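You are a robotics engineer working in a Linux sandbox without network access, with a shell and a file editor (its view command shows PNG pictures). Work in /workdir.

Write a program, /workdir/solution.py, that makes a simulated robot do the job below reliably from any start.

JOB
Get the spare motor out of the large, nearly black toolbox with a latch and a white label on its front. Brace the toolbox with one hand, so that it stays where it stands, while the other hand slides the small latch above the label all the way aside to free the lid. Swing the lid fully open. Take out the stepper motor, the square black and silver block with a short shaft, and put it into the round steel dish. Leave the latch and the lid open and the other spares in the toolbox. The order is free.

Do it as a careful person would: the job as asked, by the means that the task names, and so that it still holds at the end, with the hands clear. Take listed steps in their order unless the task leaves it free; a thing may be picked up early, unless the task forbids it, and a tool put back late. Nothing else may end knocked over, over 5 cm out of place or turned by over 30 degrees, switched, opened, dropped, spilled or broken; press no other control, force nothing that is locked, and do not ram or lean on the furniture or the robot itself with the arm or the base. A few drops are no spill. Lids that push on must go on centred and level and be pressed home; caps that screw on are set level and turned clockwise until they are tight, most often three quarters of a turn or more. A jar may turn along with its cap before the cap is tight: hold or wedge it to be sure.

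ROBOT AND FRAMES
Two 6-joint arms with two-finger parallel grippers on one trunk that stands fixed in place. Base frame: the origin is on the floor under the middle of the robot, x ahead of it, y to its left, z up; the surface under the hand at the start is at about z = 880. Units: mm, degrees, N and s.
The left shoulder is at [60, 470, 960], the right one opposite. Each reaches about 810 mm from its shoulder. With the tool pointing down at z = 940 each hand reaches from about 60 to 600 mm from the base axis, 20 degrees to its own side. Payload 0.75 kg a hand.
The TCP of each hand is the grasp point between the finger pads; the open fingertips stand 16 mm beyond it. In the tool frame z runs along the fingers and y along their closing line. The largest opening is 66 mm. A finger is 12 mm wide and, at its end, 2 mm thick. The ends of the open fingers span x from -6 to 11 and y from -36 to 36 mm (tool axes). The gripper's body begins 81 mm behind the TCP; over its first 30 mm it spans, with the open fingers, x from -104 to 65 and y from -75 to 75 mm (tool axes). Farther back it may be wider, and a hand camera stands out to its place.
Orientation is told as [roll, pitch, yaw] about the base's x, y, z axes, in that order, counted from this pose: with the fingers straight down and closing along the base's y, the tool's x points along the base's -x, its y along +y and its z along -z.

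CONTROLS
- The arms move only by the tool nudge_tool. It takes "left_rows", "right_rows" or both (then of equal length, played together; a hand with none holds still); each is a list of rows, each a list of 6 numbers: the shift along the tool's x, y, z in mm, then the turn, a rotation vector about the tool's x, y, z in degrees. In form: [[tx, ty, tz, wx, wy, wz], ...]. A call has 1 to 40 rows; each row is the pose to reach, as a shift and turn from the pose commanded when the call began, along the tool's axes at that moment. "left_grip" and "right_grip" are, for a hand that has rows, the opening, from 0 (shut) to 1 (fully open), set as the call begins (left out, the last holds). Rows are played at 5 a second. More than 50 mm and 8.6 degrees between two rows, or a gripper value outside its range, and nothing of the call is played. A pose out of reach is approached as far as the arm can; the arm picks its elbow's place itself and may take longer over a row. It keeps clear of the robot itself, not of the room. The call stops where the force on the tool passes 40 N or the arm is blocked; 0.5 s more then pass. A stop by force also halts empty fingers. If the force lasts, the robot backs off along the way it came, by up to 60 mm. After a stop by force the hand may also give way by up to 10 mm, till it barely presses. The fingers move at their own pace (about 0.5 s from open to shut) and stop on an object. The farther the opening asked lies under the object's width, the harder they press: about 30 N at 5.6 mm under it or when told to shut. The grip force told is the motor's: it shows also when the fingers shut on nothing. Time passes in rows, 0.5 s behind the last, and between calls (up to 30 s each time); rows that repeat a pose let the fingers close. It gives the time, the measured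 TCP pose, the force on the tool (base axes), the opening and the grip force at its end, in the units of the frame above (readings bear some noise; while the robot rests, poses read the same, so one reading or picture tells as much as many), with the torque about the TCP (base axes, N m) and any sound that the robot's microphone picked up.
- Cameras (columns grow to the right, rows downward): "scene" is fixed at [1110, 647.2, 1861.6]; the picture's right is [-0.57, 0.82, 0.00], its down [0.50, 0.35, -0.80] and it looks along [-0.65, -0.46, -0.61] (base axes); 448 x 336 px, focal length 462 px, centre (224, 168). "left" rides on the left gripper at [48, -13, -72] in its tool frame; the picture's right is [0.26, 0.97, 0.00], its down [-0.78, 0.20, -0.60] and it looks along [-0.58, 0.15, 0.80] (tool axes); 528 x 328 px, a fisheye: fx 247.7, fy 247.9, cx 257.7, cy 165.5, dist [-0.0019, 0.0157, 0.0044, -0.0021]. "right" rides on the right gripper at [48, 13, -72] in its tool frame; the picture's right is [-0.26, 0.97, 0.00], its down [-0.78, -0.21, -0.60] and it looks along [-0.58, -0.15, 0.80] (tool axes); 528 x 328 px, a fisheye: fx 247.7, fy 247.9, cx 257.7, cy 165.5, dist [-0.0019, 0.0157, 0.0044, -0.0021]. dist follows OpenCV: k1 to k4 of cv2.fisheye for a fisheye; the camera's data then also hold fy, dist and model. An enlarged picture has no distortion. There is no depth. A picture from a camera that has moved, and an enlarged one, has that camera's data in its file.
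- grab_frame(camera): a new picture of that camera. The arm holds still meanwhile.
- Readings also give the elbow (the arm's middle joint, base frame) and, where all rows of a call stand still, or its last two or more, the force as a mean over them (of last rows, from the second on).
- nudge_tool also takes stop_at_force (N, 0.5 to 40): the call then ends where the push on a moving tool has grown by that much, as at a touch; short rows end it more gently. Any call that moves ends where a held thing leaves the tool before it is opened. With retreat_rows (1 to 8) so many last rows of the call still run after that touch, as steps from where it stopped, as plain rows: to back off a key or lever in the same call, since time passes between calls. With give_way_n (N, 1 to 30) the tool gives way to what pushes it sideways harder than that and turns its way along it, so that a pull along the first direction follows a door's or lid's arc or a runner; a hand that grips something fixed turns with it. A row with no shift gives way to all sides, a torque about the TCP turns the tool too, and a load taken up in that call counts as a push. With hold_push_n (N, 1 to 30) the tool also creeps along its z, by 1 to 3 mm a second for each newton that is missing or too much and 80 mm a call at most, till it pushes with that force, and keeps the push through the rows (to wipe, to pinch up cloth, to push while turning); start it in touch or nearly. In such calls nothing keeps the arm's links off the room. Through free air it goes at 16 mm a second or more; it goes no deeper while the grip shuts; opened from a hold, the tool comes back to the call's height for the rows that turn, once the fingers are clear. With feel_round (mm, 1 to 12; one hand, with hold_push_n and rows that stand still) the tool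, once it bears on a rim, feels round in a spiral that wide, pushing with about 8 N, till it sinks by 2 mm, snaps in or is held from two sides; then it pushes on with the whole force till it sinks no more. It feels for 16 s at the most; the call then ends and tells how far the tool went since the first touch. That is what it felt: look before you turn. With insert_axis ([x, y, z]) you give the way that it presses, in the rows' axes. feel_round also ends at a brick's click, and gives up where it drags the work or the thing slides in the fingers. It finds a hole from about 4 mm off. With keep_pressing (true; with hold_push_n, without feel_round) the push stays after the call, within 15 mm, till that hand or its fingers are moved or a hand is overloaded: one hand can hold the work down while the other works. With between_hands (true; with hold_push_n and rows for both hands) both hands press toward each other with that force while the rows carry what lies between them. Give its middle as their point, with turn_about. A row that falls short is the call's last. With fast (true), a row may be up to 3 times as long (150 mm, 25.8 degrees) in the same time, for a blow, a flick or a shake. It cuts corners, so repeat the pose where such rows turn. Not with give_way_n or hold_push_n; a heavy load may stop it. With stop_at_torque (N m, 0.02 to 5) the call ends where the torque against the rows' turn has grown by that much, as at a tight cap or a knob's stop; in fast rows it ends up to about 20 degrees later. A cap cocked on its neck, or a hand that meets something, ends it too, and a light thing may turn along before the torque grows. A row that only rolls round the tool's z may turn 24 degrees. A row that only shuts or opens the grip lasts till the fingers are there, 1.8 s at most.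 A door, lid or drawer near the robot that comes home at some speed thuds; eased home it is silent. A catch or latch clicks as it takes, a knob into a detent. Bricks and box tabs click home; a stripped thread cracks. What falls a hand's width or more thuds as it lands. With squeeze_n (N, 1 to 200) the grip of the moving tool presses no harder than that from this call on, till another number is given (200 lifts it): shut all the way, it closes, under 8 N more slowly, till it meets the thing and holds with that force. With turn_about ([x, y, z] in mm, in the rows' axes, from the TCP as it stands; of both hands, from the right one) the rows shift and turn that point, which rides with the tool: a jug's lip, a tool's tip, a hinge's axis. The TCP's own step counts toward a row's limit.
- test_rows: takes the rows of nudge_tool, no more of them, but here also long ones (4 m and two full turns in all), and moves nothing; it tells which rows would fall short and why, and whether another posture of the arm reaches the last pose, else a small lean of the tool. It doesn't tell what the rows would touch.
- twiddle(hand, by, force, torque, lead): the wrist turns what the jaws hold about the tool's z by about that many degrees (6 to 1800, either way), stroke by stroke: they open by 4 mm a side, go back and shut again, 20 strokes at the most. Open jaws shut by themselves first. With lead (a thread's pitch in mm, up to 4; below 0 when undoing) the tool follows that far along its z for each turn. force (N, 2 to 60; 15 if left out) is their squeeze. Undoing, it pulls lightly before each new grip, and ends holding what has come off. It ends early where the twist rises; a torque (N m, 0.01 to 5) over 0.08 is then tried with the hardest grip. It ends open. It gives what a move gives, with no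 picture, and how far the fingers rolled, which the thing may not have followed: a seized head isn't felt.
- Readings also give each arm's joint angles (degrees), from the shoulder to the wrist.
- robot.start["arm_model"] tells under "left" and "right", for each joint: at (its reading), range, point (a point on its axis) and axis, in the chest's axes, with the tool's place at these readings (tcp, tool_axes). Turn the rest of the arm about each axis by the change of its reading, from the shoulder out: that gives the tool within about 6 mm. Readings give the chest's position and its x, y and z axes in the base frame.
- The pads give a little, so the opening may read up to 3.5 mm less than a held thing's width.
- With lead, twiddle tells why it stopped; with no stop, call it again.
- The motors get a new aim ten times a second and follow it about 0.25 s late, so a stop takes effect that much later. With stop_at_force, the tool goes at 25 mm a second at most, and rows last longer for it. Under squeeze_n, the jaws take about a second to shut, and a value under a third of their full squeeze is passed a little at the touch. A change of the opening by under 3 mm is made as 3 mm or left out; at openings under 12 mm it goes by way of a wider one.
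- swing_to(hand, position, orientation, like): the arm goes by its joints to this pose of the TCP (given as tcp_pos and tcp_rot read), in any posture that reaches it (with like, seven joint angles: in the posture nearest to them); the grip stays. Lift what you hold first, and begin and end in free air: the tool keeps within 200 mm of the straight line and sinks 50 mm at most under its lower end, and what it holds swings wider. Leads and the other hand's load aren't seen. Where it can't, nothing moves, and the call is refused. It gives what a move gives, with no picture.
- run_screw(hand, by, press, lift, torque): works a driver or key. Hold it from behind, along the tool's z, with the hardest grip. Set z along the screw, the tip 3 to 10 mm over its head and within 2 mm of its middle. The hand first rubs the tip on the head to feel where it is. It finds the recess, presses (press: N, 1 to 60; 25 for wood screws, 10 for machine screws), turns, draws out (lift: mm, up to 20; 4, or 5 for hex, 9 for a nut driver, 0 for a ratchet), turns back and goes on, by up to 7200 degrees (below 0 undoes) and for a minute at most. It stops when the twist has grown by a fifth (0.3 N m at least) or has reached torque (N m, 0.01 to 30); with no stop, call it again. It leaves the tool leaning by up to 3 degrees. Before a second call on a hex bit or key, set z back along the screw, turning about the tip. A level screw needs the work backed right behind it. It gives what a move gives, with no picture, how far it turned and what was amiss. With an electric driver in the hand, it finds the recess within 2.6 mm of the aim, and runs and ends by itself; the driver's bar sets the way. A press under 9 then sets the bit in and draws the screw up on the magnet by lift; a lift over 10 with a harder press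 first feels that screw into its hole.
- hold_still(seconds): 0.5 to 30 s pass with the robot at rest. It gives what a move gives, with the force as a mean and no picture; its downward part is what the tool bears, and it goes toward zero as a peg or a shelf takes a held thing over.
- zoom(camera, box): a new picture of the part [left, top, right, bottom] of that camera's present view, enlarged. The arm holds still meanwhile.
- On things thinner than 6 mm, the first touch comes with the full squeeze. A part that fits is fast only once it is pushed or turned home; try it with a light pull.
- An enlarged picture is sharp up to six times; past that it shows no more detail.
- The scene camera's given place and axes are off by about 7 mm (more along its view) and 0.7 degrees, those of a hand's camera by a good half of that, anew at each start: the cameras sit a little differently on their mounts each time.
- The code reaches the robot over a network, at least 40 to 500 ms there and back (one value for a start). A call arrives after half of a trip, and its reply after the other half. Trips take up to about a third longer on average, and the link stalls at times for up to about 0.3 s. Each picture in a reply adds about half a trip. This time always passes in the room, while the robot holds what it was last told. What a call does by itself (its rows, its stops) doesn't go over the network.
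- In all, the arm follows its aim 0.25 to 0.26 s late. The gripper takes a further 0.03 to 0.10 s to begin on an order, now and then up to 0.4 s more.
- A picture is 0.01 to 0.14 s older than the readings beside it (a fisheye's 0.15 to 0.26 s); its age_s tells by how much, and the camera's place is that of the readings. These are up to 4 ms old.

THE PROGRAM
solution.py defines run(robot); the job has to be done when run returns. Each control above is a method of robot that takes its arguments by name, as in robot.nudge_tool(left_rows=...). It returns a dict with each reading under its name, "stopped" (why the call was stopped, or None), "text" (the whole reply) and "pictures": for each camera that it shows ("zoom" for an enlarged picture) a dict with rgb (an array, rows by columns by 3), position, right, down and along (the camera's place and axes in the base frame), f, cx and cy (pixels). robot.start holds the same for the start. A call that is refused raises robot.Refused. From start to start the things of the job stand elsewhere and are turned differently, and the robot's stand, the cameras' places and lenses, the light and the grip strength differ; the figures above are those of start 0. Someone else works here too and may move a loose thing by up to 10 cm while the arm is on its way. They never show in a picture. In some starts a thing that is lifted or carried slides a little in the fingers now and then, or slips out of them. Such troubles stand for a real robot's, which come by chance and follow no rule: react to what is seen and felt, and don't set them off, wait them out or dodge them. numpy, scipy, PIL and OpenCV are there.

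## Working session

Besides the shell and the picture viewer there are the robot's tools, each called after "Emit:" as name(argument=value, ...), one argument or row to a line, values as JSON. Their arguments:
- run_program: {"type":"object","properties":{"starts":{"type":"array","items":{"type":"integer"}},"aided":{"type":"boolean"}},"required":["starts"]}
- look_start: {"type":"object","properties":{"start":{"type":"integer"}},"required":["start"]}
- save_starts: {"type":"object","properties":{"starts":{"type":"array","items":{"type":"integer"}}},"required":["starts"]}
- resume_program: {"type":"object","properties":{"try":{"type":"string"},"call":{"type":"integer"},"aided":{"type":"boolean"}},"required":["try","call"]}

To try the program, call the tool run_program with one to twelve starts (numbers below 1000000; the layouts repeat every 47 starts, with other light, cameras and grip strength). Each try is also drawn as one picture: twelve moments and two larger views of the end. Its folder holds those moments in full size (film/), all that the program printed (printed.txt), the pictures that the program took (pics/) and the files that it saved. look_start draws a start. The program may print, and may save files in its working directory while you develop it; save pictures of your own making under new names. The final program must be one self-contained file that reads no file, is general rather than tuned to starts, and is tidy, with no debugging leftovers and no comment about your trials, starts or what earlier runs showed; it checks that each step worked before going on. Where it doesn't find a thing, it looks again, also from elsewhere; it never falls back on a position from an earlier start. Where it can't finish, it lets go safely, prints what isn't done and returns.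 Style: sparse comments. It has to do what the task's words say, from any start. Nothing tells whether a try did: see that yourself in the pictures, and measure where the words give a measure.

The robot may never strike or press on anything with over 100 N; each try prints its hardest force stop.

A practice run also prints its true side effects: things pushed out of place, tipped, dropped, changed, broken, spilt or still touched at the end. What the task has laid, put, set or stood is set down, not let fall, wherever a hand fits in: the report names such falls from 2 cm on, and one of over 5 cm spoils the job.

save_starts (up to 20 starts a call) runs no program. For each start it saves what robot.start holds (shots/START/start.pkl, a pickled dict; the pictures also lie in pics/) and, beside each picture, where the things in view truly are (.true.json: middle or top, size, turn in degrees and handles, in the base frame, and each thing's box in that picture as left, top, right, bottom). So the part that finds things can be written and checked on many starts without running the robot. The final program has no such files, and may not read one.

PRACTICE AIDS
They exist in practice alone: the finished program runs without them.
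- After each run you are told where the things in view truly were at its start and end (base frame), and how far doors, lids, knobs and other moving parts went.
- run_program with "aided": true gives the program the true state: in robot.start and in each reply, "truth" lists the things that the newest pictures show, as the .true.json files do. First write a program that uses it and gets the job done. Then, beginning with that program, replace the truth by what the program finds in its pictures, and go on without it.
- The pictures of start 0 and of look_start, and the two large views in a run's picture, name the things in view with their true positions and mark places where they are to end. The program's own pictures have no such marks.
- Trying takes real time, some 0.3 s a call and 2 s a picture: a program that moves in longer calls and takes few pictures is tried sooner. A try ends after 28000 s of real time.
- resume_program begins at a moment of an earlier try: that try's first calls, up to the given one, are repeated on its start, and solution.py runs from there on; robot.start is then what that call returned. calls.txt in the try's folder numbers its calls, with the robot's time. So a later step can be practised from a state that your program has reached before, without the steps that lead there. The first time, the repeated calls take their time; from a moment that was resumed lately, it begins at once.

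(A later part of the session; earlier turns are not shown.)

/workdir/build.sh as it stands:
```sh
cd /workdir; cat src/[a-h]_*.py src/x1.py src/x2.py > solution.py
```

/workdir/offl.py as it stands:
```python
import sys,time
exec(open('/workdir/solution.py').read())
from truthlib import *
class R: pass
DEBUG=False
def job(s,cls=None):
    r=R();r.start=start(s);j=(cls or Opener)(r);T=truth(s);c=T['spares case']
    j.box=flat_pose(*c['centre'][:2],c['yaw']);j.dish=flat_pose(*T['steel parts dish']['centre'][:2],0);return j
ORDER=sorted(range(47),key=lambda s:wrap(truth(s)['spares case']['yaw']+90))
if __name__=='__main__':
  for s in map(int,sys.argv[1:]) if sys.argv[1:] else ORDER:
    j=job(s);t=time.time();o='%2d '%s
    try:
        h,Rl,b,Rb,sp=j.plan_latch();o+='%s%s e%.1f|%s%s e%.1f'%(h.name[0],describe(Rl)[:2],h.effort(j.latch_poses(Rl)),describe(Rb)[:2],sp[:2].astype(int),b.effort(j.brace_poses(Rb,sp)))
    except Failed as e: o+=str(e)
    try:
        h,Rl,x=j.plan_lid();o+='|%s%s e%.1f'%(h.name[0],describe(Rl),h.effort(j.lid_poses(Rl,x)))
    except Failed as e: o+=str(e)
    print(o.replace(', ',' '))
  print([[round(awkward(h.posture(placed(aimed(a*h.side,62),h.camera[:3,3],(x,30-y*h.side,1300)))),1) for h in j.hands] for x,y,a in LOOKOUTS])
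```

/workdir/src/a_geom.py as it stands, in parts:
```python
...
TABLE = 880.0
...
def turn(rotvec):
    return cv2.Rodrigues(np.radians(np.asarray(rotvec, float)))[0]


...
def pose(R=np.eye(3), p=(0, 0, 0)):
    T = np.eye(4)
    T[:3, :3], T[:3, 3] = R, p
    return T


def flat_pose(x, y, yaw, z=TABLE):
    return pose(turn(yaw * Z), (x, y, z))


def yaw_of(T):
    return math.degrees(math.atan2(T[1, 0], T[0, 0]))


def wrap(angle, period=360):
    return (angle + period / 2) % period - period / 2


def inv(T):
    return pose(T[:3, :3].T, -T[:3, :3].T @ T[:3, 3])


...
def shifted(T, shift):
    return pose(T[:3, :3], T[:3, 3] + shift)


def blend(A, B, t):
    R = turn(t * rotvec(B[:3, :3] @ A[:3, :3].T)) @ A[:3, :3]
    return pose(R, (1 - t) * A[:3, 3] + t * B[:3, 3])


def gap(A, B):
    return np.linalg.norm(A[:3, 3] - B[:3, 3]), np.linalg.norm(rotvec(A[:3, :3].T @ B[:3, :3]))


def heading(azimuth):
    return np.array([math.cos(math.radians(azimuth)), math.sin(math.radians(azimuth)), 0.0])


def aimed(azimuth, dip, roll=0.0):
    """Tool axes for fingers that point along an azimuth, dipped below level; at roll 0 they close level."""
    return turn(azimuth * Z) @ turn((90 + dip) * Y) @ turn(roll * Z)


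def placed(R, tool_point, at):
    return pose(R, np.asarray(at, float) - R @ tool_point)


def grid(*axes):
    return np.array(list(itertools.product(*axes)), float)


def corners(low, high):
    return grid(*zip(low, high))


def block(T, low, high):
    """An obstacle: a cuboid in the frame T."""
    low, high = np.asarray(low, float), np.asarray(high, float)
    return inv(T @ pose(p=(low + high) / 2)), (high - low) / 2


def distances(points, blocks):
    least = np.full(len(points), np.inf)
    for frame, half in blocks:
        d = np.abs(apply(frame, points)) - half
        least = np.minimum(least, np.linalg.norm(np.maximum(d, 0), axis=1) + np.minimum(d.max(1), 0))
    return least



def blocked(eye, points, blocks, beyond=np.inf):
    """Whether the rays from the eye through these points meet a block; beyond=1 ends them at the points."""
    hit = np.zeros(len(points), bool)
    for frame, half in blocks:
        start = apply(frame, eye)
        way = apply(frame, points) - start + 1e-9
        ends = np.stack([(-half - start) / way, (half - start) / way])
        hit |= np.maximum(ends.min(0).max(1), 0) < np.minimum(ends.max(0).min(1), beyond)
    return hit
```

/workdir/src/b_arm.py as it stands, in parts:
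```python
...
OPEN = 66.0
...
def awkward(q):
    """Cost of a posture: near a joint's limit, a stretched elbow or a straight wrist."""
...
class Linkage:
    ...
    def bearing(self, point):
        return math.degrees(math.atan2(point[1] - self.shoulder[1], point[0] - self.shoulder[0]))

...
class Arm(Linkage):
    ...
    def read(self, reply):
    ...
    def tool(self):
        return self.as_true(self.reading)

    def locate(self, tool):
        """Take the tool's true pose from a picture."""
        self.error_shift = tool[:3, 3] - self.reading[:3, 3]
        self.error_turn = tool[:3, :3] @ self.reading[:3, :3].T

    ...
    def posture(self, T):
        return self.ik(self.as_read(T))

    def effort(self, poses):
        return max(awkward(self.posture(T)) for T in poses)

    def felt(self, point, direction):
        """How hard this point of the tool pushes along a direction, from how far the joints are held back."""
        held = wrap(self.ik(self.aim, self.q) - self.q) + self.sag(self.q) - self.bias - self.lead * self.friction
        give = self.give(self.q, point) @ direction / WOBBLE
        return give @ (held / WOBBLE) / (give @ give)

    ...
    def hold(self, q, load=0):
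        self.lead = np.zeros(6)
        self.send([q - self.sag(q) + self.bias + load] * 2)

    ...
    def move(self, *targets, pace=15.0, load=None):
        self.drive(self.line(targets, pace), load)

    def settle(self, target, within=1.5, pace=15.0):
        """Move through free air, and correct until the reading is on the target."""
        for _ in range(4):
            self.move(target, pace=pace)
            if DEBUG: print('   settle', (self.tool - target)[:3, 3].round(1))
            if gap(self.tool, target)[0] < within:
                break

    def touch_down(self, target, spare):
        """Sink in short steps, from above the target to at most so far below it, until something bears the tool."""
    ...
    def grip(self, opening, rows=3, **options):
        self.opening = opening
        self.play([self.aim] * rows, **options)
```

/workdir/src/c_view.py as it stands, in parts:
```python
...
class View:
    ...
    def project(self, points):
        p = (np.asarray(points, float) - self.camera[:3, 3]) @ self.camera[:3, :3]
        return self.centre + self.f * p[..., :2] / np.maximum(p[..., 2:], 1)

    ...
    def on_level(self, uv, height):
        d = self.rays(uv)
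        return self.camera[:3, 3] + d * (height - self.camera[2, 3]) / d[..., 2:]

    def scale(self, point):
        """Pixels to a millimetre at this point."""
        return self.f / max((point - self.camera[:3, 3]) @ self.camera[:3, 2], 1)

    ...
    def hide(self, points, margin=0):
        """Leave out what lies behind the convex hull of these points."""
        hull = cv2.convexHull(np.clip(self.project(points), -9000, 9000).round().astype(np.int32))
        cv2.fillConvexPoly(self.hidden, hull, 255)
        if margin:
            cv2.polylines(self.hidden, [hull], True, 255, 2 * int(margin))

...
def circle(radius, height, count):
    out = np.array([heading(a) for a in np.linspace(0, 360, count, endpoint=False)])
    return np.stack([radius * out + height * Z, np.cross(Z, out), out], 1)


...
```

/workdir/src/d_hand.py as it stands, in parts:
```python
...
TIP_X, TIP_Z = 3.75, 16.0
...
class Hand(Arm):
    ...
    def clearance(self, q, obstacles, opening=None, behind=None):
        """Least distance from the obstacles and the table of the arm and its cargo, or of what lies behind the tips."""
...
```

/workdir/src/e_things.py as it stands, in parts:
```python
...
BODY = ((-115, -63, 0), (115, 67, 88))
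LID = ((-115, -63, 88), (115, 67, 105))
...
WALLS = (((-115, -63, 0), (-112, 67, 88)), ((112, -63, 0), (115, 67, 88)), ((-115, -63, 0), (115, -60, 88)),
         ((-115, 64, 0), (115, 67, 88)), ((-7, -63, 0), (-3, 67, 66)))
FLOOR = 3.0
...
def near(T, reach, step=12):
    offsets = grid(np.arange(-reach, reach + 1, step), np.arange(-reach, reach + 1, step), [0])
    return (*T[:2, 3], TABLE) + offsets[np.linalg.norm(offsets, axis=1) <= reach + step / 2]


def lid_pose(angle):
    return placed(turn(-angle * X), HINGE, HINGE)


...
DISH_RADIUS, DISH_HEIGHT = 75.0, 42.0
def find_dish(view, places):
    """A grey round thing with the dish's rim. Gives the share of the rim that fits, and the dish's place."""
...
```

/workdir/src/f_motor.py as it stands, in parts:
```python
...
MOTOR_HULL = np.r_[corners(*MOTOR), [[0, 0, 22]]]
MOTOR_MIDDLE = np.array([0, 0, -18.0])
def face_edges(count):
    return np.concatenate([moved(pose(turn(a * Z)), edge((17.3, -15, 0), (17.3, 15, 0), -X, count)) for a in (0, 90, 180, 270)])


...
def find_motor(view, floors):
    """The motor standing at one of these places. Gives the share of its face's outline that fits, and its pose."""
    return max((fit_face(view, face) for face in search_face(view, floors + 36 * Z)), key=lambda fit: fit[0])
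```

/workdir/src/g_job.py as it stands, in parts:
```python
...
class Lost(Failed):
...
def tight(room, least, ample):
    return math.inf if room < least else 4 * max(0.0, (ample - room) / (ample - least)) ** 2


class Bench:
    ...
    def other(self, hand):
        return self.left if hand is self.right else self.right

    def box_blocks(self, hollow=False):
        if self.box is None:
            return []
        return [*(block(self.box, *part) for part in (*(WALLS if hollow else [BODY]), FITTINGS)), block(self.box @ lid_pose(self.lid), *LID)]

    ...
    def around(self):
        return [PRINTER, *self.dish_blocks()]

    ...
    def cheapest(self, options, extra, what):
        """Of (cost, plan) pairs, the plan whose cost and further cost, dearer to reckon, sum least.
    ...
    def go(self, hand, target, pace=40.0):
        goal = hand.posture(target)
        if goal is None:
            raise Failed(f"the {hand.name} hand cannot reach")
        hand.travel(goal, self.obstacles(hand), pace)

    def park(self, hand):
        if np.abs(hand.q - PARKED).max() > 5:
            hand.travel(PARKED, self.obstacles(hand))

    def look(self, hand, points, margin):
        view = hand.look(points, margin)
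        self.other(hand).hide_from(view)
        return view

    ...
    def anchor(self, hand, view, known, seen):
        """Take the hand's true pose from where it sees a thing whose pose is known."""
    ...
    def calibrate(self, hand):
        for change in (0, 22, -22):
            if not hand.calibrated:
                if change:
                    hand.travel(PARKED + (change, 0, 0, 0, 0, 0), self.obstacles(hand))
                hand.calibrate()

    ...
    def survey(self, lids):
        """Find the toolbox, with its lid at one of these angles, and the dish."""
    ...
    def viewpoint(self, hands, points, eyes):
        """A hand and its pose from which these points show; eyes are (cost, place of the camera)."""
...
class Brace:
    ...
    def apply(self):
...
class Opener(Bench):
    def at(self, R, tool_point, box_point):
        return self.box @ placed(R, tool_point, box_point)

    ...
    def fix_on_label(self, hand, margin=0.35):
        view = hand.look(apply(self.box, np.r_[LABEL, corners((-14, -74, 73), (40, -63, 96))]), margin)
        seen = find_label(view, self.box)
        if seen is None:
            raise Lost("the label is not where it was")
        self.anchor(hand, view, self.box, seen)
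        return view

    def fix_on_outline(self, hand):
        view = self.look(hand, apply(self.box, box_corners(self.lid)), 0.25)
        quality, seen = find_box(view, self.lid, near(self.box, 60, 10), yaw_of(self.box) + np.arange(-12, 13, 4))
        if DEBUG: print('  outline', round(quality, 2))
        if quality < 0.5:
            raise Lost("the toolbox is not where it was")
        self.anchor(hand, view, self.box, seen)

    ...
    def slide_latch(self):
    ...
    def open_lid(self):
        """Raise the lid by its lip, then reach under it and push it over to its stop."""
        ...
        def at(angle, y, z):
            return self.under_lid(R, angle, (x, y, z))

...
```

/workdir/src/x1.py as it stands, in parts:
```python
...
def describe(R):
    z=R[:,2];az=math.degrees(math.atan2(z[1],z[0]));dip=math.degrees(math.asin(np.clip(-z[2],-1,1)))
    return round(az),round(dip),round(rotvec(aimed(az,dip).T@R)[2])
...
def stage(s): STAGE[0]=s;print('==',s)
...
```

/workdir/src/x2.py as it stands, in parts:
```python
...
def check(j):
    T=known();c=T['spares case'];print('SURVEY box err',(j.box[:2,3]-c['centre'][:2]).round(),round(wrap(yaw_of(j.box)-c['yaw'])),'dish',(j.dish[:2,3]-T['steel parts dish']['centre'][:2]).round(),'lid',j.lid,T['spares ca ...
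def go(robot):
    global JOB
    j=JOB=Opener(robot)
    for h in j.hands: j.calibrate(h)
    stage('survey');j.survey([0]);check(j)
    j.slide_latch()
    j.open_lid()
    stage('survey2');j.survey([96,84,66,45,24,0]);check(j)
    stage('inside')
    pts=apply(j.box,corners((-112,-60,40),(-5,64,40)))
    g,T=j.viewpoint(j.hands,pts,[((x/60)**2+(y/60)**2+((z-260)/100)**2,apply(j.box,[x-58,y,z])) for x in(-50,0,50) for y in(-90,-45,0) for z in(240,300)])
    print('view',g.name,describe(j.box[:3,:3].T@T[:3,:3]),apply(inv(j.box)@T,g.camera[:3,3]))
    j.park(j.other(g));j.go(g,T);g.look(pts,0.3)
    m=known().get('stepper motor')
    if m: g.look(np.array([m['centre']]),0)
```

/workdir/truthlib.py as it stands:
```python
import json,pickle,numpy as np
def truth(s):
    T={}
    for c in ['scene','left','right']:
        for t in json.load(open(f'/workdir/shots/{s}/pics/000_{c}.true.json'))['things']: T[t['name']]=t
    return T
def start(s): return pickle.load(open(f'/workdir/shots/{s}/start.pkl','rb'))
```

```bash
cd /workdir && sed -i 's/describe(Rb)\[:2\]/tuple(int(round(v)) for v in Rb)/' offl.py && time python3 offl.py 2>&1 | cut -c1-90 | sed 's/  */ /g'
```

```text
21 l(78 37) e0.0|(-117 56 0)[ 25 -20] e0.0|l(114 20 -90) e0.1
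39 l(78 37) e0.0|(-120 56 0)[ 50 -20] e0.0|l(98 20 -90) e0.0
41 l(78 37) e0.0|(234 56 0)[ 25 -20] e0.0|l(90 20 -90) e0.0
20 l(78 37) e0.0|(224 56 0)[ 25 -20] e0.0|l(90 20 -90) e0.3
27 l(71 37) e0.0|(219 56 0)[102 -42] e0.0|l(82 20 -90) e0.0
42 l(71 37) e0.1|(214 56 0)[102 -42] e0.0|l(82 20 -90) e0.7
40 l(57 37) e0.0|(208 56 0)[ 75 -42] e0.0|l(74 20 -90) e0.2
17 l(64 37) e0.1|(199 56 0)[ 75 -42] e0.0|l(114 14 90) e1.0
24 l(85 44) e0.2|(182 56 0)[102 -20] e0.0|r(106 20 -90) e0.3
19 l(85 44) e0.1|(205 56 0)[ 50 -20] e0.0|l(98 14 90) e0.3
 7 l(85 44) e0.5|(188 56 0)[ 75 -20] e0.0|l(98 20 90) e0.1
34 l(85 44) e0.1|(179 56 0)[102 -20] e0.0|r(130 14 -90) e0.0
15 l(78 37) e0.0|(182 64 0)[102 -42] e0.0|l(82 20 90) e0.0
22 l(71 37) e0.0|(166 56 0)[102 -42] e0.0|l(82 14 90) e0.0
10 r(78 37) e0.0|(22 37 -90)[-102 -42] e0.0|r(98 14 -90) e0.0
 5 r(78 37) e0.0|(23 37 -90)[-102 -42] e0.0|r(114 14 -90) e0.3
30 r(78 37) e0.0|(18 46 -90)[-102 -42] e0.0|r(90 20 -90) e0.0
 8 r(78 37) e0.0|(12 46 -90)[-102 -42] e0.0|l(82 14 90) e0.0
 9 r(78 37) e0.0|(10 46 -90)[-102 -42] e0.0|r(98 14 -90) e0.0
23 r(78 37) e0.0|(21 46 -90)[-102 -42] e0.0|r(98 20 -90) e0.0
12 r(78 37) e0.0|(13 46 -90)[-102 -42] e0.1|l(90 20 90) e0.0
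36 r(78 37) e0.0|(2 56 0)[-102 -42] e0.0|r(90 20 -90) e0.0
 0 r(78 37) e0.0|(3 56 0)[-102 -42] e0.0|r(90 20 -90) e0.0
 4 r(78 37) e0.0|(-6 56 0)[-102 -42] e0.0|r(90 20 -90) e0.0
28 r(78 37) e0.0|(8 56 0)[-102 -42] e0.0|r(90 20 -90) e0.0
16 r(78 37) e0.0|(3 56 0)[-102 -42] e0.0|r(90 20 -90) e0.0
35 r(78 37) e0.0|(-2 56 0)[-102 -42] e0.0|r(98 20 -90) e0.1
14 r(78 37) e0.0|(-2 56 0)[-102 -42] e0.0|r(90 20 -90) e0.0
11 r(71 37) e0.0|(1 56 0)[-102 -42] e0.0|r(82 20 -90) e0.0
13 r(71 37) e0.0|(-12 56 0)[-102 -42] e0.0|r(82 20 -90) e0.0
46 r(71 37) e0.2|(-1 37 -90)[-102 -42] e0.0|r(82 14 -90) e1.0
44 r(64 37) e0.0|(-6 37 -90)[-102 -42] e0.0|r(82 20 -90) e0.3
18 r(64 37) e0.1|(-9 37 -90)[-102 -42] e0.0|r(74 14 -90) e0.4
29 r(71 37) e0.0|(-3 56 0)[-102 -42] e0.0|r(82 20 -90) e0.0
33 r(57 37) e0.3|(-20 37 90)[-102 -20] e0.2|r(66 20 -90) e0.0
37 r(71 37) e0.1|(-5 56 0)[-102 -42] e0.0|r(82 20 -90) e0.0
 6 r(50 31) e0.2|(-13 37 -90)[-75 -20] e0.6|r(106 20 90) e0.2
26 r(50 44) e0.2|(-24 37 90)[-102 0] e0.0|r(106 20 90) e0.1
 3 r(85 44) e1.0|(5 37 -90)[-102 -42] e0.5|r(106 14 90) e0.0
31 r(85 44) e0.6|(-10 37 -90)[-102 -42] e0.1|r(98 20 90) e0.2
32 r(85 37) e0.1|(-34 37 90)[-102 -42] e0.5|r(98 20 90) e0.0
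 1 r(64 37) e0.0|(-60 37 90)[-102 -20] e0.6|r(82 20 90) e0.0
45 r(78 37) e0.0|(-71 56 0)[-102 -42] e0.0|r(90 20 90) e0.0
25 r(78 37) e0.0|(-91 37 90)[-102 -42] e0.0|r(82 20 90) e0.0
 2 r(71 37) e0.0|(-88 37 90)[ 25 -20] e0.0|r(74 20 90) e0.0
43 found no way to the latch|r(50 8 -90) e0.3
38 r(22 18) e1.3|(-88 37 90)[ 0 -20] e0.6|r(42 8 -90) e2.0
[[0.0, 0.0], [0.0, 0.0], [np.float64(0.3), 0.0], [np.float64(0.1), 0.0]]
real	1m14.089s
user	1m14.145s
sys	0m0.083s
```

```bash
cd /workdir && cat > src/h_fetch.py <<'E'


# ---------------------------------------------------------------- the motor's way to the dish

PINCH = np.array([2.5, 0, TIP_Z - 7])
ON_SHAFT = np.array([0, 0, 12.0])
SHAFT_OPENING, BODY_OPENING = 24.0, 58.0
LEANS = (90, 82, 74, 66, 58, 50)


class Fetcher(Opener):
    def __init__(self, robot):
        super().__init__(robot)
        self.motor = self.holder = self.held = None

    def middle(self):
        return apply(self.motor, MOTOR_MIDDLE)

    def in_box(self):
        return distances([self.middle()], [block(self.box, *BODY)])[0] < 0

    def in_dish(self):
        return np.linalg.norm((self.middle() - self.dish[:3, 3])[:2]) < DISH_RADIUS - 25

    # ---- finding it

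    def floors(self, around, reach):
        """Places where the motor can stand."""
        places = near(pose(p=around), reach, 3)
        depth = distances(places + 44 * Z, [block(self.box, *BODY)])
        return (places + FLOOR * Z * (depth < 0)[:, None])[np.abs(depth + 1) > 15]

    def sight_motor(self, view, around, reach):
        quality, motor = find_motor(view, self.floors(around, reach))
        if DEBUG: print('  motor', round(quality, 2), apply(inv(self.box), motor[:3, 3]).round(1), round(wrap(yaw_of(motor) - yaw_of(self.box), 90)))
        if quality < 0.55:
            raise Lost("the motor is not where it was")
        return motor

    def stand_motor(self, view, seen):
        floor = TABLE + FLOOR * (distances([seen[:3, 3]], [block(self.box, *BODY)])[0] < 0)
        self.motor = flat_pose(*view.on_level(view.project(seen[:3, 3]), floor + 36)[:2], yaw_of(seen), floor + 36)

    def look_into_box(self):
        for x in (-58, 55):
            points = apply(self.box, corners((x - 54, -60, 40), (x + 54, 64, 40)))
            eyes = [((dx / 70) ** 2 + (y / 70) ** 2 + ((z - 290) / 100) ** 2, apply(self.box, (x + dx, y, z)))
                    for dx, y, z in grid((-50, 0, 50), (-80, -40, 0), (250, 310))]
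            hand, T = self.viewpoint(self.hands, points, eyes)
            self.park(self.other(hand))
            self.go(hand, T)
            view = self.fix_on_outline(hand)
            with contextlib.suppress(Lost):
                view = self.look(hand, points, 0.15)
                return self.stand_motor(view, self.sight_motor(view, apply(self.box, (x, 0, 0)), 85))
        raise Lost("did not see the motor in the toolbox")

    def look_at_table(self, around, reach):
        points = near(pose(p=around), reach / 2, reach / 2) + 20 * Z
        eyes = [((x * x + y * y) / 120 ** 2, np.r_[around[:2], TABLE] + (x, y, 290)) for x, y in grid((-120, -60, 0), (-120, -60, 0, 60, 120))]
        hand, T = self.viewpoint(self.hands, points, eyes)
        self.park(self.other(hand))
        self.go(hand, T)
        view = self.look(hand, points, 0.6)
        self.stand_motor(view, self.sight_motor(view, around, reach))

    # ---- planning

    def grasps(self, hand):
        """(cost, opening, pose) of ways to take the motor: by its shaft, or by its body where there is room."""
        straight = hand.bearing(self.middle())
        for dip, roll in itertools.product(LEANS, (0, 180)):
            lean = ((90 - dip) / 28) ** 2
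            for aside in range(-90, 91, 15):
                yield lean + 1, SHAFT_OPENING, placed(aimed(straight + aside, dip, roll), PINCH, apply(self.motor, ON_SHAFT))
            for azimuth in yaw_of(self.motor) + np.arange(0, 360, 90):
                yield lean, BODY_OPENING, placed(aimed(azimuth, dip, roll), PINCH, self.middle())

    def over_motor(self, grasp, height):
        """A pose for looking at the motor, with the fingertips so far above its face."""
        distance = 88 + height / -grasp[2, 2]
        return placed(grasp[:3, :3], np.array([48 - 0.24 * distance, 0, distance - 72]), self.motor[:3, 3])

    def pick_poses(self, grasp):
        return [self.over_motor(grasp, 125), self.over_motor(grasp, 68), shifted(grasp, -30 * grasp[:3, 2]), grasp,
                shifted(grasp, 55 * Z), shifted(grasp, 115 * Z)]

    def set_downs(self, hand, grasp, place):
        """(cost, pose) of ways to stand the motor, grasped so, at this place."""
        middle, back = self.middle(), -np.sign(grasp[2, 0] + 1e-3) * grasp[:3, 0]
        azimuth = math.degrees(math.atan2(-back[1], -back[0]))
        goal = np.r_[place[:2], middle[2] - FLOOR * self.in_box()]
        for aside, lean in itertools.product((0, -20, 20, -45, 45, -90, 90), (0, 7, -7)):
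            out = hand.bearing(place)
            R = turn(-lean * np.cross(Z, heading(out))) @ turn((out + aside - azimuth) * Z)
            T = placed(R, middle, goal) @ grasp
            yield hand.effort([T, shifted(T, 85 * Z)]) + (lean / 6) ** 2 + (aside / 150) ** 2, T

    def plan_pick(self):
        options = []
        for hand in self.hands:
            onward = {}
            for cost, opening, grasp in self.grasps(hand):
                cost += hand.effort(self.pick_poses(grasp))
                if cost < math.inf:
                    stance = tuple(grasp[2, :3].round(2))
                    if stance not in onward:
                        onward[stance] = min(cost for cost, _ in self.set_downs(hand, grasp, self.dish[:3, 3]))
                    options.append((cost + min(onward[stance], 3 if self.in_box() else 30), (hand, opening, grasp)))
        things = self.box_blocks(hollow=True) + self.around()
        face = apply(self.motor, face_edges(5)[:, 0])

        def crowding(plan):
            hand, opening, grasp = plan
            poses = self.pick_poses(grasp)
            cost = tight(hand.room(poses[2:], things, opening), 2, 9)
            if cost == math.inf:
                return cost
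            hidden = blocked((poses[1] @ hand.camera)[:3, 3], face, things, 1).mean()
            return cost + tight(hand.room(poses[:2], things, OPEN), 5, 18) + 6 * hidden

        return self.cheapest(options, crowding, "to take the motor")

    def bare_spots(self):
        """(cost, place) of bare spots on the table, handy for the left hand."""
        spots = grid(np.arange(290, 520, 25), np.arange(-50, 350, 25), [TABLE])
        patch = near(pose(), 55, 11) - TABLE * Z
        wood = np.max([view.at(view.woody, spots[:, None] + patch, 0) for view, _ in self.views], 0).mean(1)
        room = distances(spots + 20 * Z, self.box_blocks() + self.around())
        far = np.linalg.norm((spots - self.left.shoulder)[:, :2], axis=1)
        return [(tight(r, 55, 120) + 30 * (1 - w) + (max(0, f - 520) / 40) ** 2, spot) for spot, w, r, f in zip(spots, wood, room, far) if w > 0.8]

    def plan_put(self, hand, grasp, places):
        things = self.box_blocks() + self.around()
        options = [(cost + more, T) for cost, place in places if cost < math.inf for more, T in self.set_downs(hand, grasp, place)]
        return self.cheapest(options, lambda T: tight(hand.room([shifted(T, 12 * Z)], things, 30, behind=25), 12, 40), "to set the motor down")

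    # ---- taking and carrying it

    def fix_on_motor(self, hand, reach):
        view = self.look(hand, apply(self.motor, corners((-reach, -reach, 0), (reach, reach, 0))), 0.3)
        eye = view.camera[:3, 3]
        for low, high in WALLS:
            if blocked(eye, apply(self.motor, 1.4 * face_edges(3)[:, 0]), [block(self.box, low, high)], 1).any():
                view.hide(apply(self.box, corners(low, high)), 2 * view.scale(self.middle()))
        seen = self.sight_motor(view, self.middle(), reach)
        if DEBUG: print('  shift', (self.motor - seen)[:3, 3].round(1))
        hand.locate(shifted(hand.tool, (self.motor - seen)[:3, 3]))
        self.motor = flat_pose(*self.motor[:2, 3], yaw_of(self.motor) + wrap(yaw_of(seen) - yaw_of(self.motor), 90), self.motor[2, 3])

    def pick(self):
        hand, opening, grasp = self.plan_pick()
        if DEBUG: stage('pick'); print('pick', hand.name, opening, describe(grasp[:3, :3]), round(hand.room([grasp], self.box_blocks(True), opening), 1))
        far, close, before, _, *lifted = self.pick_poses(grasp)
        self.park(self.other(hand))
        self.go(hand, far)
        if self.in_box():
            self.fix_on_outline(hand)
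        self.fix_on_motor(hand, 45)
        hand.settle(close, 2.5, 10)
        self.fix_on_motor(hand, 24)
        hand.grip(opening)
        try:
            hand.settle(before, 1.2, 6)
            hand.settle(blend(before, grasp, 0.6), 1.2, 4)
            hand.move(grasp, pace=3, load=0)
            if DEBUG: print('  at grasp', (hand.tool - grasp)[:3, 3].round(1))
            hand.grip(0.0, 5)
            if DEBUG: print('  width', hand.width)
            if hand.width < (0.7 if opening == SHAFT_OPENING else 28):
                raise Lost("the fingers closed on nothing")
        except Failed:
            hand.grip(opening)
            hand.move(before, close, pace=8, load=0)
            raise
        self.holder, self.held = hand, hand.tool
        hand.cargo = apply(inv(hand.tool) @ self.motor, MOTOR_HULL)
        hand.move(*lifted[:2 if self.in_box() else 1], pace=7, load=0)

    def fix_on_dish(self, hand):
        view = self.look(hand, apply(self.dish, circle(DISH_RADIUS, DISH_HEIGHT, 8)[:, 0]), 0.45)
        view.hide(apply(self.box, corners(BODY[0], LID[1])))
        quality, seen = find_dish(view, near(self.dish, 130, 6))
        if DEBUG: print('  dish', round(quality, 2), seen is not None and (seen - self.dish)[:3, 3].round())
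        if quality < 0.35:
            raise Lost("the dish is not where it was")
        self.dish = flat_pose(*seen[:2, 3], 0)

    def set_down(self, hand, target):
        hand.move(shifted(target, 45 * Z), pace=8, load=0)
        if not hand.touch_down(target, 25):
            raise Lost("nothing bears the motor")
        if DEBUG: print('  down', (hand.tool - target)[:3, 3].round(1), hand.width)
        self.motor = hand.tool @ inv(self.held) @ self.motor
        hand.hold(hand.q)
        hand.grip(min(hand.width + 20, OPEN))
        hand.cargo, self.holder = hand.cargo[:0], None
        hand.move(shifted(hand.tool, -45 * hand.tool[:3, 2]), shifted(hand.tool, 45 * Z - 45 * hand.tool[:3, 2]), pace=8)
        hand.opening = OPEN

    def put(self):
        hand = self.holder
        if DEBUG: stage('put')
        try:
            target = self.plan_put(hand, self.held, [(0, self.dish[:3, 3])])
        except Failed:
            target = self.plan_put(hand, self.held, sorted(self.bare_spots(), key=lambda spot: spot[0])[:25])
            self.go(hand, shifted(target, 85 * Z), 25)
        else:
            self.go(hand, shifted(target, 85 * Z), 25)
            self.fix_on_dish(hand)
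            target = self.plan_put(hand, self.held, [(0, self.dish[:3, 3])])
            hand.move(shifted(target, 70 * Z), pace=10)
        if DEBUG: print('put', describe(target[:3, :3]), target[:3, 3].round())
        self.set_down(hand, target)
        self.park(hand)
E
sed -i 's/        self.anchor(hand, view, self.box, seen)\n\n    # ---- latch/X/' src/g_job.py
python3 - <<'E'
s=open('src/g_job.py').read()
s=s.replace('''        self.anchor(hand, view, self.box, seen)

    # ---- latch''','''        self.anchor(hand, view, self.box, seen)
        return view

    # ---- latch''')
open('src/g_job.py','w').write(s)
s=open('src/x2.py').read()
s=s[:s.index('def go(robot)')]+'''def go(robot):
    global JOB
    j=JOB=Fetcher(robot)
    for h in j.hands: j.calibrate(h)
    stage('survey');j.survey([0]);check(j)
    j.slide_latch()
    j.open_lid()
    stage('survey2');j.survey([96,84,66,45,24,0]);check(j)
    stage('inside');j.look_into_box()
    for _ in range(2):
        j.pick();j.put()
        stage('check');dish=j.in_dish()
        try: j.look_at_table(j.middle(),100)
        except Lost as e: print(e)
        if dish: break
'''
open('src/x2.py','w').write(s)
E
sh build.sh; cat > offm.py <<'E'
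exec(open('offl.py').read().split("if __name__")[0])
for s in map(int,sys.argv[1:]) if sys.argv[1:] else ORDER:
    j=job(s,Fetcher);j.lid=96;j.motor=j.box@flat_pose(-84,-21,6,39);t=time.time()
    try:
        h,op,g=j.plan_pick();d=describe(g[:3,:3]);c=min(c for c,_ in j.set_downs(h,g,j.dish[:3,3]))
        hid=blocked((j.pick_poses(g)[1]@h.camera)[:3,3],apply(j.motor,face_edges(5)[:,0]),j.box_blocks(True),1).mean()
        print(s,h.name[0],int(op),round(wrap(d[0]-h.bearing(j.middle()))),d[1],d[2],'e%.1f r%.0f h%.1f on%.1f %.0fs'%(h.effort(j.pick_poses(g)),h.room([g],j.box_blocks(True),op),hid,c,time.time()-t),end=' | ')
    except Failed as e: print(s,e,end=' | ')
E
python3 offm.py
```

```text
21 found no way to take the motor | 39 l 24 45 50 0 e0.4 r3 h0.0 on0.1 0s | 41 l 24 60 66 0 e1.5 r8 h0.0 on0.0 0s | 20 found no way to take the motor | 27 found no way to take the motor | 42 found no way to take the motor | 40 r 24 -15 50 0 e0.1 r4 h0.0 on4.7 0s | 17 found no way to take the motor | 24 r 24 15 74 0 e1.8 r7 h0.0 oninf 0s | 19 r 24 0 74 0 e0.0 r7 h0.0 oninf 0s | 7 r 24 0 58 0 e0.0 r5 h0.0 oninf 0s | 34 found no way to take the motor | 15 r 24 15 66 0 e0.4 r3 h0.0 oninf 0s | 22 r 24 30 58 -180 e2.4 r6 h0.0 oninf 0s | 10 found no way to take the motor | 5 found no way to take the motor | 30 r 24 45 74 0 e0.0 r7 h0.0 oninf 1s | 8 found no way to take the motor | 9 r 24 45 50 0 e3.2 r4 h0.0 oninf 0s | 23 r 24 45 58 0 e0.6 r7 h0.0 oninf 0s | 12 l 24 -30 90 0 e0.3 r6 h0.0 on0.1 1s | 36 r 24 60 74 0 e0.0 r7 h0.0 oninf 1s | 0 r 24 60 58 180 e3.7 r6 h0.0 oninf 0s | 4 r 24 60 74 0 e2.0 r7 h0.0 oninf 1s | 28 r 24 60 82 0 e0.1 r6 h0.0 oninf 1s | 16 r 24 60 82 0 e0.0 r6 h0.0 oninf 1s | 35 l 24 -15 82 0 e0.1 r5 h0.2 on0.0 1s | 14 found no way to take the motor | 11 r 24 75 74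 0 e0.0 r7 h0.0 oninf 0s | 13 r 24 75 74 0 e0.9 r7 h0.0 oninf 0s | 46 found no way to take the motor | 44 found no way to take the motor | 18 found no way to take the motor | 29 r 24 75 66 0 e1.3 r6 h0.0 oninf 1s | 33 found no way to take the motor | 37 found no way to take the motor | 6 r 24 -90 90 180 e3.2 r6 h0.0 oninf 1s | 26 found no way to take the motor | 3 found no way to take the motor | 31 r 24 -75 90 0 e3.3 r6 h0.0 oninf 1s | 32 r 24 -75 90 180 e0.3 r5 h0.0 oninf 1s | 1 r 24 -45 90 0 e1.0 r5 h0.0 oninf 1s | 45 r 24 -45 90 0 e0.3 r5 h0.0 oninf 1s | 25 r 24 -45 90 180 e0.0 r5 h0.0 oninf 1s | 2 r 24 -30 90 0 e0.1 r6 h0.0 oninf 1s | 43 r 24 15 90 0 e0.2 r4 h0.0 oninf 1s | 38 found no way to take the motor | 
```

```bash
cd /workdir && cat > offm2.py <<'E'
exec(open('offl.py').read().split("if __name__")[0])
np.set_printoptions(suppress=True)
def best(j,op,z,cants,q2=26):
    things=j.box_blocks(True)+j.around();out=[]
    for h in j.hands:
        b=(-99,)
        st=h.bearing(j.middle())
        for dip,roll,aside,cant in itertools.product((90,85,80,75,70,65,60,55,50,45),(0,180),range(-90,91,10),cants):
            R=aimed(st+aside,dip,roll)@turn(cant*X);T=placed(R,PINCH,apply(j.motor,(0,0,z)));q=h.posture(T)
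            if awkward(q)==math.inf or q[2]<q2: continue
            r=h.clearance(q,things,op)
            if r-0.02*abs(cant)>b[0]: b=(r-0.02*abs(cant),dip,aside,roll,cant)
        out.append(b)
    k=int(out[1][0]>out[0][0]);return 'rl'[k]+'%.0f'%out[k][0]+str(out[k][1:]).replace(' ','')
for s in (21,20,27,42,17,34,10,5,8,14,46,44,18,33,37,26,3,38):
    j=job(s,Fetcher);j.lid=96;j.motor=j.box@flat_pose(-84,-21,6,39)
    print(s,best(j,24,12,[0],30),best(j,16,15,[0],30),best(j,16,15,[-12,-6,0,6,12],30))
E
python3 offm2.py
```

```text
21 l3(55,50,0,0) l5(50,40,0,0) l8(60,50,0,6)
20 l5(50,70,0,0) l8(50,70,0,0) l9(80,-20,180,12)
27 l6(80,70,180,0) l10(75,70,0,0) l10(75,70,0,0)
42 r3(50,-20,0,0) r7(50,-20,0,0) r9(60,-10,0,6)
17 r4(60,0,0,0) r7(50,-10,0,0) r8(55,0,0,6)
34 r7(55,20,180,0) r9(55,20,0,0) r9(55,20,0,0)
10 r7(70,40,180,0) r12(70,40,0,0) r12(70,40,0,0)
5 r4(50,40,0,0) r8(50,40,0,0) r8(50,40,0,0)
8 l5(90,-40,180,0) r9(55,40,180,0) r9(55,40,180,0)
14 r7(70,70,180,0) r12(75,70,0,0) r12(75,70,0,0)
46 r-1(45,-30,180,0) r2(70,-10,0,0) r3(70,0,0,-12)
44 l-0(45,40,0,0) r2(75,10,0,0) r8(85,-20,180,12)
18 l-0(45,-30,180,0) r3(70,0,0,0) r8(75,0,0,-12)
33 r7(75,90,180,0) r11(80,90,0,0) r11(75,80,0,-6)
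37 r8(60,80,0,0) r12(70,80,0,0) r12(70,80,0,0)
26 r5(85,-90,0,0) r7(85,-80,0,0) r9(80,10,180,12)
3 r-0(65,-50,180,0) r2(75,30,0,0) r9(80,10,180,12)
38 r-0(50,10,180,0) r1(75,-10,0,0) r1(75,-10,0,0)
```

```bash
cd /workdir && python3 - <<'E'
def sub(f,a,b,n=1):
    s=open(f).read();assert a in s,(f,a);open(f,'w').write(s.replace(a,b) if n==0 else s.replace(a,b,n))
def between(f,a,b,new):
    s=open(f).read();i=s.index(a);k=s.index(b,i) if b else len(s);open(f,'w').write(s[:i]+new+s[k:])
sub('src/a_geom.py','def distances(','''def grown(blocks, by):
    return [(frame, half + by) for frame, half in blocks]


def distances(''')
sub('src/a_geom.py','    return least\n\n\n\n','    return least\n\n\n')
sub('src/a_geom.py','    return hit\n','    return hit\n')
sub('src/b_arm.py','    def felt(','''    def eased(self, T, pivot):
        """The pose, leant back toward the shoulder about a point as far as the arm needs."""
        axis = np.cross(heading(self.bearing(pivot)), Z)
        leant = {angle: placed(turn(angle * axis), pivot, pivot) @ T for angle in range(0, 41, 4)}
        return leant[min(leant, key=lambda angle: self.effort([leant[angle]]) + (angle / 9) ** 2)]

    def felt(''')
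f='src/h_fetch.py'
between(f,'PINCH =','class Fetcher','''PINCH = np.array([2.5, 0, TIP_Z - 7])
SHAFT_GRIPS = ((1.0, 22.0, 12.0), (1.8, 16.0, 13.0), (3.0, 15.0, 15.5))  # cost, opening, height over the face
BODY_OPENING = 58.0


class Grasp:
    """A way to take the motor. The fingers close level but for the cant, which the motor will follow."""

    def __init__(self, hand, motor, opening, point, azimuth, dip, roll, cant=0):
        self.hand, self.opening, self.dip, self.roll = hand, opening, dip, roll
        R = aimed(azimuth, dip, roll)
        self.pose = placed(R @ turn(cant * X), PINCH, point)
        self.held = inv(placed(R, PINCH, point)) @ motor

    def set_downs(self, place):
        """(cost, pose) of ways to stand the motor at this place."""
        for aside, lean in itertools.product((0, -25, 25, -55, 55), (0, 8, -8, -15, -22)):
            R = aimed(self.hand.bearing(place) + aside, self.dip + lean, self.roll)
            T = placed(R, apply(self.held, MOTOR_MIDDLE), place + (18 + 0.25 * abs(lean)) * Z)
            yield self.hand.effort([T, shifted(T, 30 * Z)]) + (lean / 9) ** 2 + (aside / 120) ** 2, T

    def raised(self, T, shift):
        T = shifted(T, shift)
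        return self.hand.eased(T, apply(T @ self.held, MOTOR_MIDDLE))


''')
sub(f,'self.motor = self.holder = self.held = None','self.motor = self.grasp = None')
between(f,'    def grasps(','    # ---- taking','''    def grasps(self, hand):
        """(cost, grasp) by the shaft or by the body."""
        straight = hand.bearing(self.middle())
        for dip, roll in itertools.product(range(90, 44, -5), (0, 180)):
            lean = ((90 - dip) / 32) ** 2
            for azimuth in yaw_of(self.motor) + np.arange(0, 360, 90):
                yield lean, Grasp(hand, self.motor, BODY_OPENING, self.middle(), azimuth, dip, roll)
            for (cost, opening, height), aside, cant in itertools.product(SHAFT_GRIPS, range(-90, 91, 10), (0, -6, 6, -12, 12)):
                point = apply(self.motor, height * Z)
                yield lean + cost + (cant / 9) ** 2, Grasp(hand, self.motor, opening, point, straight + aside, dip, roll, cant)

    def over_motor(self, grasp, height):
        """A pose for looking at the motor, with the fingertips about so far above its face."""
        distance, face = 88 + height / -grasp.pose[2, 2], self.motor[:3, 3]
        return grasp.hand.eased(placed(grasp.pose[:3, :3], np.array([48 - 0.24 * distance, 0, distance - 72]), face), face)

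    def pick_poses(self, grasp):
        """Two poses to look from, the last before the grasp, and those of the lift."""
        T, inward = grasp.pose, np.zeros(3)
        if self.in_box():
            inward = np.r_[0.3 * (apply(self.box, (math.copysign(58, apply(inv(self.box), self.middle())[0]), 0, 0)) - self.middle())[:2], 0]
        return [self.over_motor(grasp, 125), self.over_motor(grasp, 70), shifted(T, -28 * T[:3, 2]),
                shifted(T, 16 * Z), grasp.raised(T, 45 * Z + inward), grasp.raised(T, 80 * Z + inward), grasp.raised(T, 112 * Z + inward)]

    def bare_spots(self):
        """(cost, place) of bare spots on the table that the left hand reaches."""
        spots = grid(np.arange(280, 560, 30), np.arange(-200, 370, 30), [TABLE])
        patch = near(pose(), 55, 11) - TABLE * Z
        wood = np.max([view.at(view.woody, spots[:, None] + patch, 0) for view, _ in self.views], 0).mean(1)
        room = distances(spots + 20 * Z, self.box_blocks() + self.around() + [block(self.box @ lid_pose(self.lid), LID[0], (115, 160, 105))] * 0)
        far = np.linalg.norm((spots - self.left.shoulder)[:, :2], axis=1)
        costs = [tight(r, 55, 130) + 30 * (1 - w) + (max(0, f - 540) / 70) ** 2 for w, r, f in zip(wood, room, far)]
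        return [(cost, spot) for cost, spot in zip(costs, spots) if cost < 9]

    def plan_put(self, grasp, places):
        things = grown(self.box_blocks() + self.around(), 15)
        options = [(cost + more, T) for cost, place in places for more, T in grasp.set_downs(place)]
        return self.cheapest(options, lambda T: tight(grasp.hand.room([T], things, grasp.opening, behind=55), 3, 30), "to set the motor down")

    def plan_pick(self):
        spots = [(cost + 2.5, spot) for cost, spot in self.bare_spots()]
        things = self.box_blocks(hollow=True) + self.around()
        if not self.in_box():
            things = grown(things, 12)
        face = apply(self.motor, face_edges(5)[:, 0])
        onward = {}

        def further(grasp):
            hand = grasp.hand
            cost = tight(hand.room([grasp.pose], things, grasp.opening), 1, 10)
            if cost == math.inf:
                return cost
            poses = self.pick_poses(grasp)
            if hand.effort(poses) == math.inf:
                return math.inf
            stance = (hand, grasp.dip, grasp.roll)
            if stance not in onward:
                places = [(0, self.dish[:3, 3])] + [(c, spot) for c, spot in spots if hand is self.right and np.linalg.norm(spot - hand.shoulder) < 760]
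                onward[stance] = min(c + more for c, place in places for more, _ in grasp.set_downs(place))
            hidden = blocked((poses[1] @ hand.camera)[:3, 3], face, things, 1).mean()
            return (cost + 0.5 * hand.effort(poses) + onward[stance] + 5 * hidden + gap(poses[1], grasp.pose)[1] / 12
                    + tight(hand.room(poses[2:], things, grasp.opening), 1, 6) + tight(hand.room(poses[:2], things, OPEN), 5, 18))

        options = [(cost + 0.5 * hand.effort([grasp.pose]), grasp) for hand in self.hands for cost, grasp in self.grasps(hand)]
        return self.cheapest(options, further, "to take the motor")

''')
between(f,'    def pick(','    def fix_on_dish','''    def pick(self):
        grasp = self.plan_pick()
        hand = grasp.hand
        if DEBUG: stage('pick'); print('pick', hand.name, grasp.opening, describe(grasp.pose[:3, :3]), round(hand.room([grasp.pose], self.box_blocks(True), grasp.opening), 1))
        far, close, before, *lift = self.pick_poses(grasp)
        self.park(self.other(hand))
        self.go(hand, far)
        if self.in_box():
            self.fix_on_outline(hand)
        self.fix_on_motor(hand, 45)
        hand.settle(close, 2.5, 10)
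        self.fix_on_motor(hand, 24)
        hand.grip(grasp.opening)
        try:
            hand.settle(before, 1.2, 6)
            hand.settle(blend(before, grasp.pose, 0.6), 1.2, 4)
            hand.move(grasp.pose, pace=3, load=0)
            if DEBUG: print('  at grasp', (hand.tool - grasp.pose)[:3, 3].round(1))
            hand.grip(0.0, 5)
            if DEBUG: print('  width', hand.width)
            if hand.width < (28 if grasp.opening == BODY_OPENING else 0.7):
                raise Lost("the fingers closed on nothing")
        except Failed:
            hand.grip(grasp.opening)
            hand.move(before, close, pace=8, load=0)
            raise
        self.grasp, hand.cargo = grasp, apply(grasp.held, MOTOR_HULL)
        hand.move(*lift, pace=7, load=0)

''')
between(f,'    def set_down(self',None,'''    def set_down(self, target):
        hand = self.grasp.hand
        hand.move(self.grasp.raised(target, 50 * Z), pace=8, load=0)
        if not hand.touch_down(target, 25):
            raise Lost("nothing bears the motor")
        if DEBUG: print('  down', (hand.tool - target)[:3, 3].round(1), hand.width)
        hand.hold(hand.q)
        hand.grip(min(hand.width + 22, OPEN))
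        self.motor, self.grasp, hand.cargo = hand.tool @ self.grasp.held, None, hand.cargo[:0]
        back = shifted(hand.tool, -45 * hand.tool[:3, 2])
        hand.move(back, hand.eased(shifted(back, 40 * Z), back[:3, 3]), pace=8)
        hand.opening = OPEN

    def put(self):
        grasp, hand = self.grasp, self.grasp.hand
        if DEBUG: stage('put')
        try:
            target = self.plan_put(grasp, [(0, self.dish[:3, 3])])
        except Failed:
            target = self.plan_put(grasp, self.bare_spots())
            self.go(hand, grasp.raised(target, 85 * Z), 25)
        else:
            self.go(hand, grasp.raised(target, 85 * Z), 25)
            self.fix_on_dish(hand)
            target = self.plan_put(grasp, [(0, self.dish[:3, 3])])
            hand.move(grasp.raised(target, 75 * Z), pace=10)
        if DEBUG: print('put', describe(target[:3, :3]), target[:3, 3].round())
        self.set_down(target)
        self.park(hand)
''')
sub(f," + [block(self.box @ lid_pose(self.lid), LID[0], (115, 160, 105))] * 0","")
E
sh build.sh; cat > offm.py <<'E'
exec(open('offl.py').read().split("if __name__")[0])
class V:
    woody=None
    def at(s,w,p,u): return np.ones(p.shape[:-1])
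for s in map(int,sys.argv[1:]) if sys.argv[1:] else ORDER:
    j=job(s,Fetcher);j.lid=96;j.motor=j.box@flat_pose(-84,-21,6,39);t=time.time();j.views=[(V(),0)]
    try:
        g=j.plan_pick();h=g.hand;P=j.pick_poses(g);t=time.time()-t
        hid=blocked((P[1]@h.camera)[:3,3],apply(j.motor,face_edges(5)[:,0]),j.box_blocks(True),1).mean()
        try: T=j.plan_put(g,[(0,j.dish[:3,3])]);o='D'
        except Failed: T=j.plan_put(g,j.bare_spots());o='T%d,%d'%tuple(T[:2,3])
        print(s,h.name[0],int(g.opening),g.dip,g.roll,'c%d'%round(math.degrees(math.asin(g.pose[2,1]))),'e%.1f r%.0f h%.1f'%(h.effort(P+[g.pose]),h.room([g.pose],j.box_blocks(True),g.opening),hid),o,describe(T[:3,:3])[1]-g.dip,'%.0fs'%t,end=' | ',flush=True)
    except Failed as e: print(s,e,end=' | ')
E
python3 offm.py $(seq 0 23) > /tmp/o1 & python3 offm.py $(seq 24 46) > /tmp/o2; wait; cat /tmp/o1 /tmp/o2
```

```text
0 r 22 60 0 c0 e0.5 r7 h0.0 D -15 15s | 1 r 22 90 0 c0 e0.4 r7 h0.0 T280,-17 0 8s | 2 r 22 90 0 c0 e0.0 r7 h0.0 T282,-168 0 10s | 3 r 16 75 180 c-6 e0.7 r3 h0.0 T276,-22 0 6s | 4 l 22 90 180 c0 e1.1 r5 h0.0 D 0 12s | 5 r 16 50 180 c-5 e1.9 r4 h0.0 T339,2 0 4s | 6 r 22 65 0 c5 e0.8 r7 h0.0 D -8 12s | 7 l 16 75 180 c-6 e0.4 r4 h0.0 D 0 12s | 8 l 16 75 180 c-6 e1.6 r5 h0.0 D 0 9s | 9 r 22 60 0 c0 e2.3 r8 h0.0 T279,7 0 9s | 10 r 22 60 0 c0 e0.3 r7 h0.0 T279,7 0 10s | 11 r 22 75 0 c0 e0.0 r8 h0.0 T280,40 0 12s | 12 l 22 90 0 c0 e0.1 r7 h0.0 D 0 2s | 13 r 16 55 0 c0 e0.0 r8 h0.0 D -8 13s | 14 r 16 75 0 c6 e0.3 r5 h0.0 T280,40 0 12s | 15 l 16 75 180 c-6 e1.4 r4 h0.0 D 0 15s | 16 r 22 80 0 c0 e0.0 r7 h0.0 T280,40 0 13s | 17 r 16 50 0 c0 e0.2 r6 h0.0 T277,67 0 4s | 18 r 15 70 0 c0 e0.8 r3 h0.5 T279,-20 0 5s | 19 r 22 75 0 c0 e0.0 r8 h0.0 T274,68 -8 14s | 20 l 22 75 0 c12 e1.7 r6 h0.0 D 0 6s | 21 l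 16 50 0 c0 e0.6 r5 h0.0 D 8 3s | 22 r 22 60 0 c0 e0.2 r7 h0.0 D -22 10s | 23 r 22 70 0 c0 e0.7 r9 h0.0 T279,69 0 14s | 24 r 22 75 0 c0 e0.2 r7 h0.0 T280,40 0 12s | 25 r 16 75 0 c6 e0.0 r5 h0.0 D -15 10s | 26 r 16 75 0 c6 e0.4 r5 h0.1 T280,-19 0 8s | 27 l 16 75 0 c6 e0.3 r5 h0.0 D 0 5s | 28 r 22 75 0 c0 e0.0 r7 h0.0 T280,70 0 14s | 29 r 22 70 0 c0 e0.5 r8 h0.0 T279,69 0 15s | 30 r 22 70 0 c0 e0.0 r8 h0.0 D -15 16s | 31 r 22 85 0 c0 e0.3 r7 h0.1 T280,-48 0 11s | 32 r 22 90 0 c0 e0.0 r7 h0.0 T281,-17 0 9s | 33 r 22 55 0 c0 e0.4 r6 h0.0 D 0 11s | 34 r 16 50 0 c5 e1.2 r7 h0.0 T308,126 0 4s | 35 l 22 90 0 c0 e0.2 r6 h0.0 D 0 4s | 36 r 22 80 0 c0 e0.0 r7 h0.0 T280,40 0 15s | 37 l 22 85 0 c0 e1.4 r7 h0.4 D 0 15s | 38 r 15 75 0 c6 e2.5 r1 h0.6 D -8 4s | 39 l 22 65 0 c0 e1.1 r8 h0.0 D 0 3s | 40 l 16 75 0 c6 e0.2 r5 h0.0 D 0 5s | 41 l 22 70 0 c0 e0.1 r8 h0.0 D 0 2s | 42 r 16 55 0 c0 e0.2 r7 h0.0 T277,127 0 6s | 43 r 16 90 0 c0 e0.1 r8 h0.0 D -22 8s | 44 r 16 75 0 c6 e0.9 r5 h0.2 T280,-19 0 7s | 45 r 16 75 0 c6 e0.1 r5 h0.0 T280,-199 0 13s | 46 r 16 70 0 c6 e2.7 r2 h0.5 D -15 3s | 
```

```bash
cd /workdir && sh build.sh && python3 -m py_compile solution.py && wc -l solution.py && tail -18 src/x2.py && ls runs | tail -3
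```

```text
1601 solution.py
    return T
def check(j):
    T=known();c=T['spares case'];print('SURVEY box err',(j.box[:2,3]-c['centre'][:2]).round(),round(wrap(yaw_of(j.box)-c['yaw'])),'dish',(j.dish[:2,3]-T['steel parts dish']['centre'][:2]).round(),'lid',j.lid,T['spares case lid']['now'])
def go(robot):
    global JOB
    j=JOB=Fetcher(robot)
    for h in j.hands: j.calibrate(h)
    stage('survey');j.survey([0]);check(j)
    j.slide_latch()
    j.open_lid()
    stage('survey2');j.survey([96,84,66,45,24,0]);check(j)
    stage('inside');j.look_into_box()
    for _ in range(2):
        j.pick();j.put()
        stage('check');dish=j.in_dish()
        try: j.look_at_table(j.middle(),100)
        except Lost as e: print(e)
        if dish: break
019_start12
020_start12
021_start12
```

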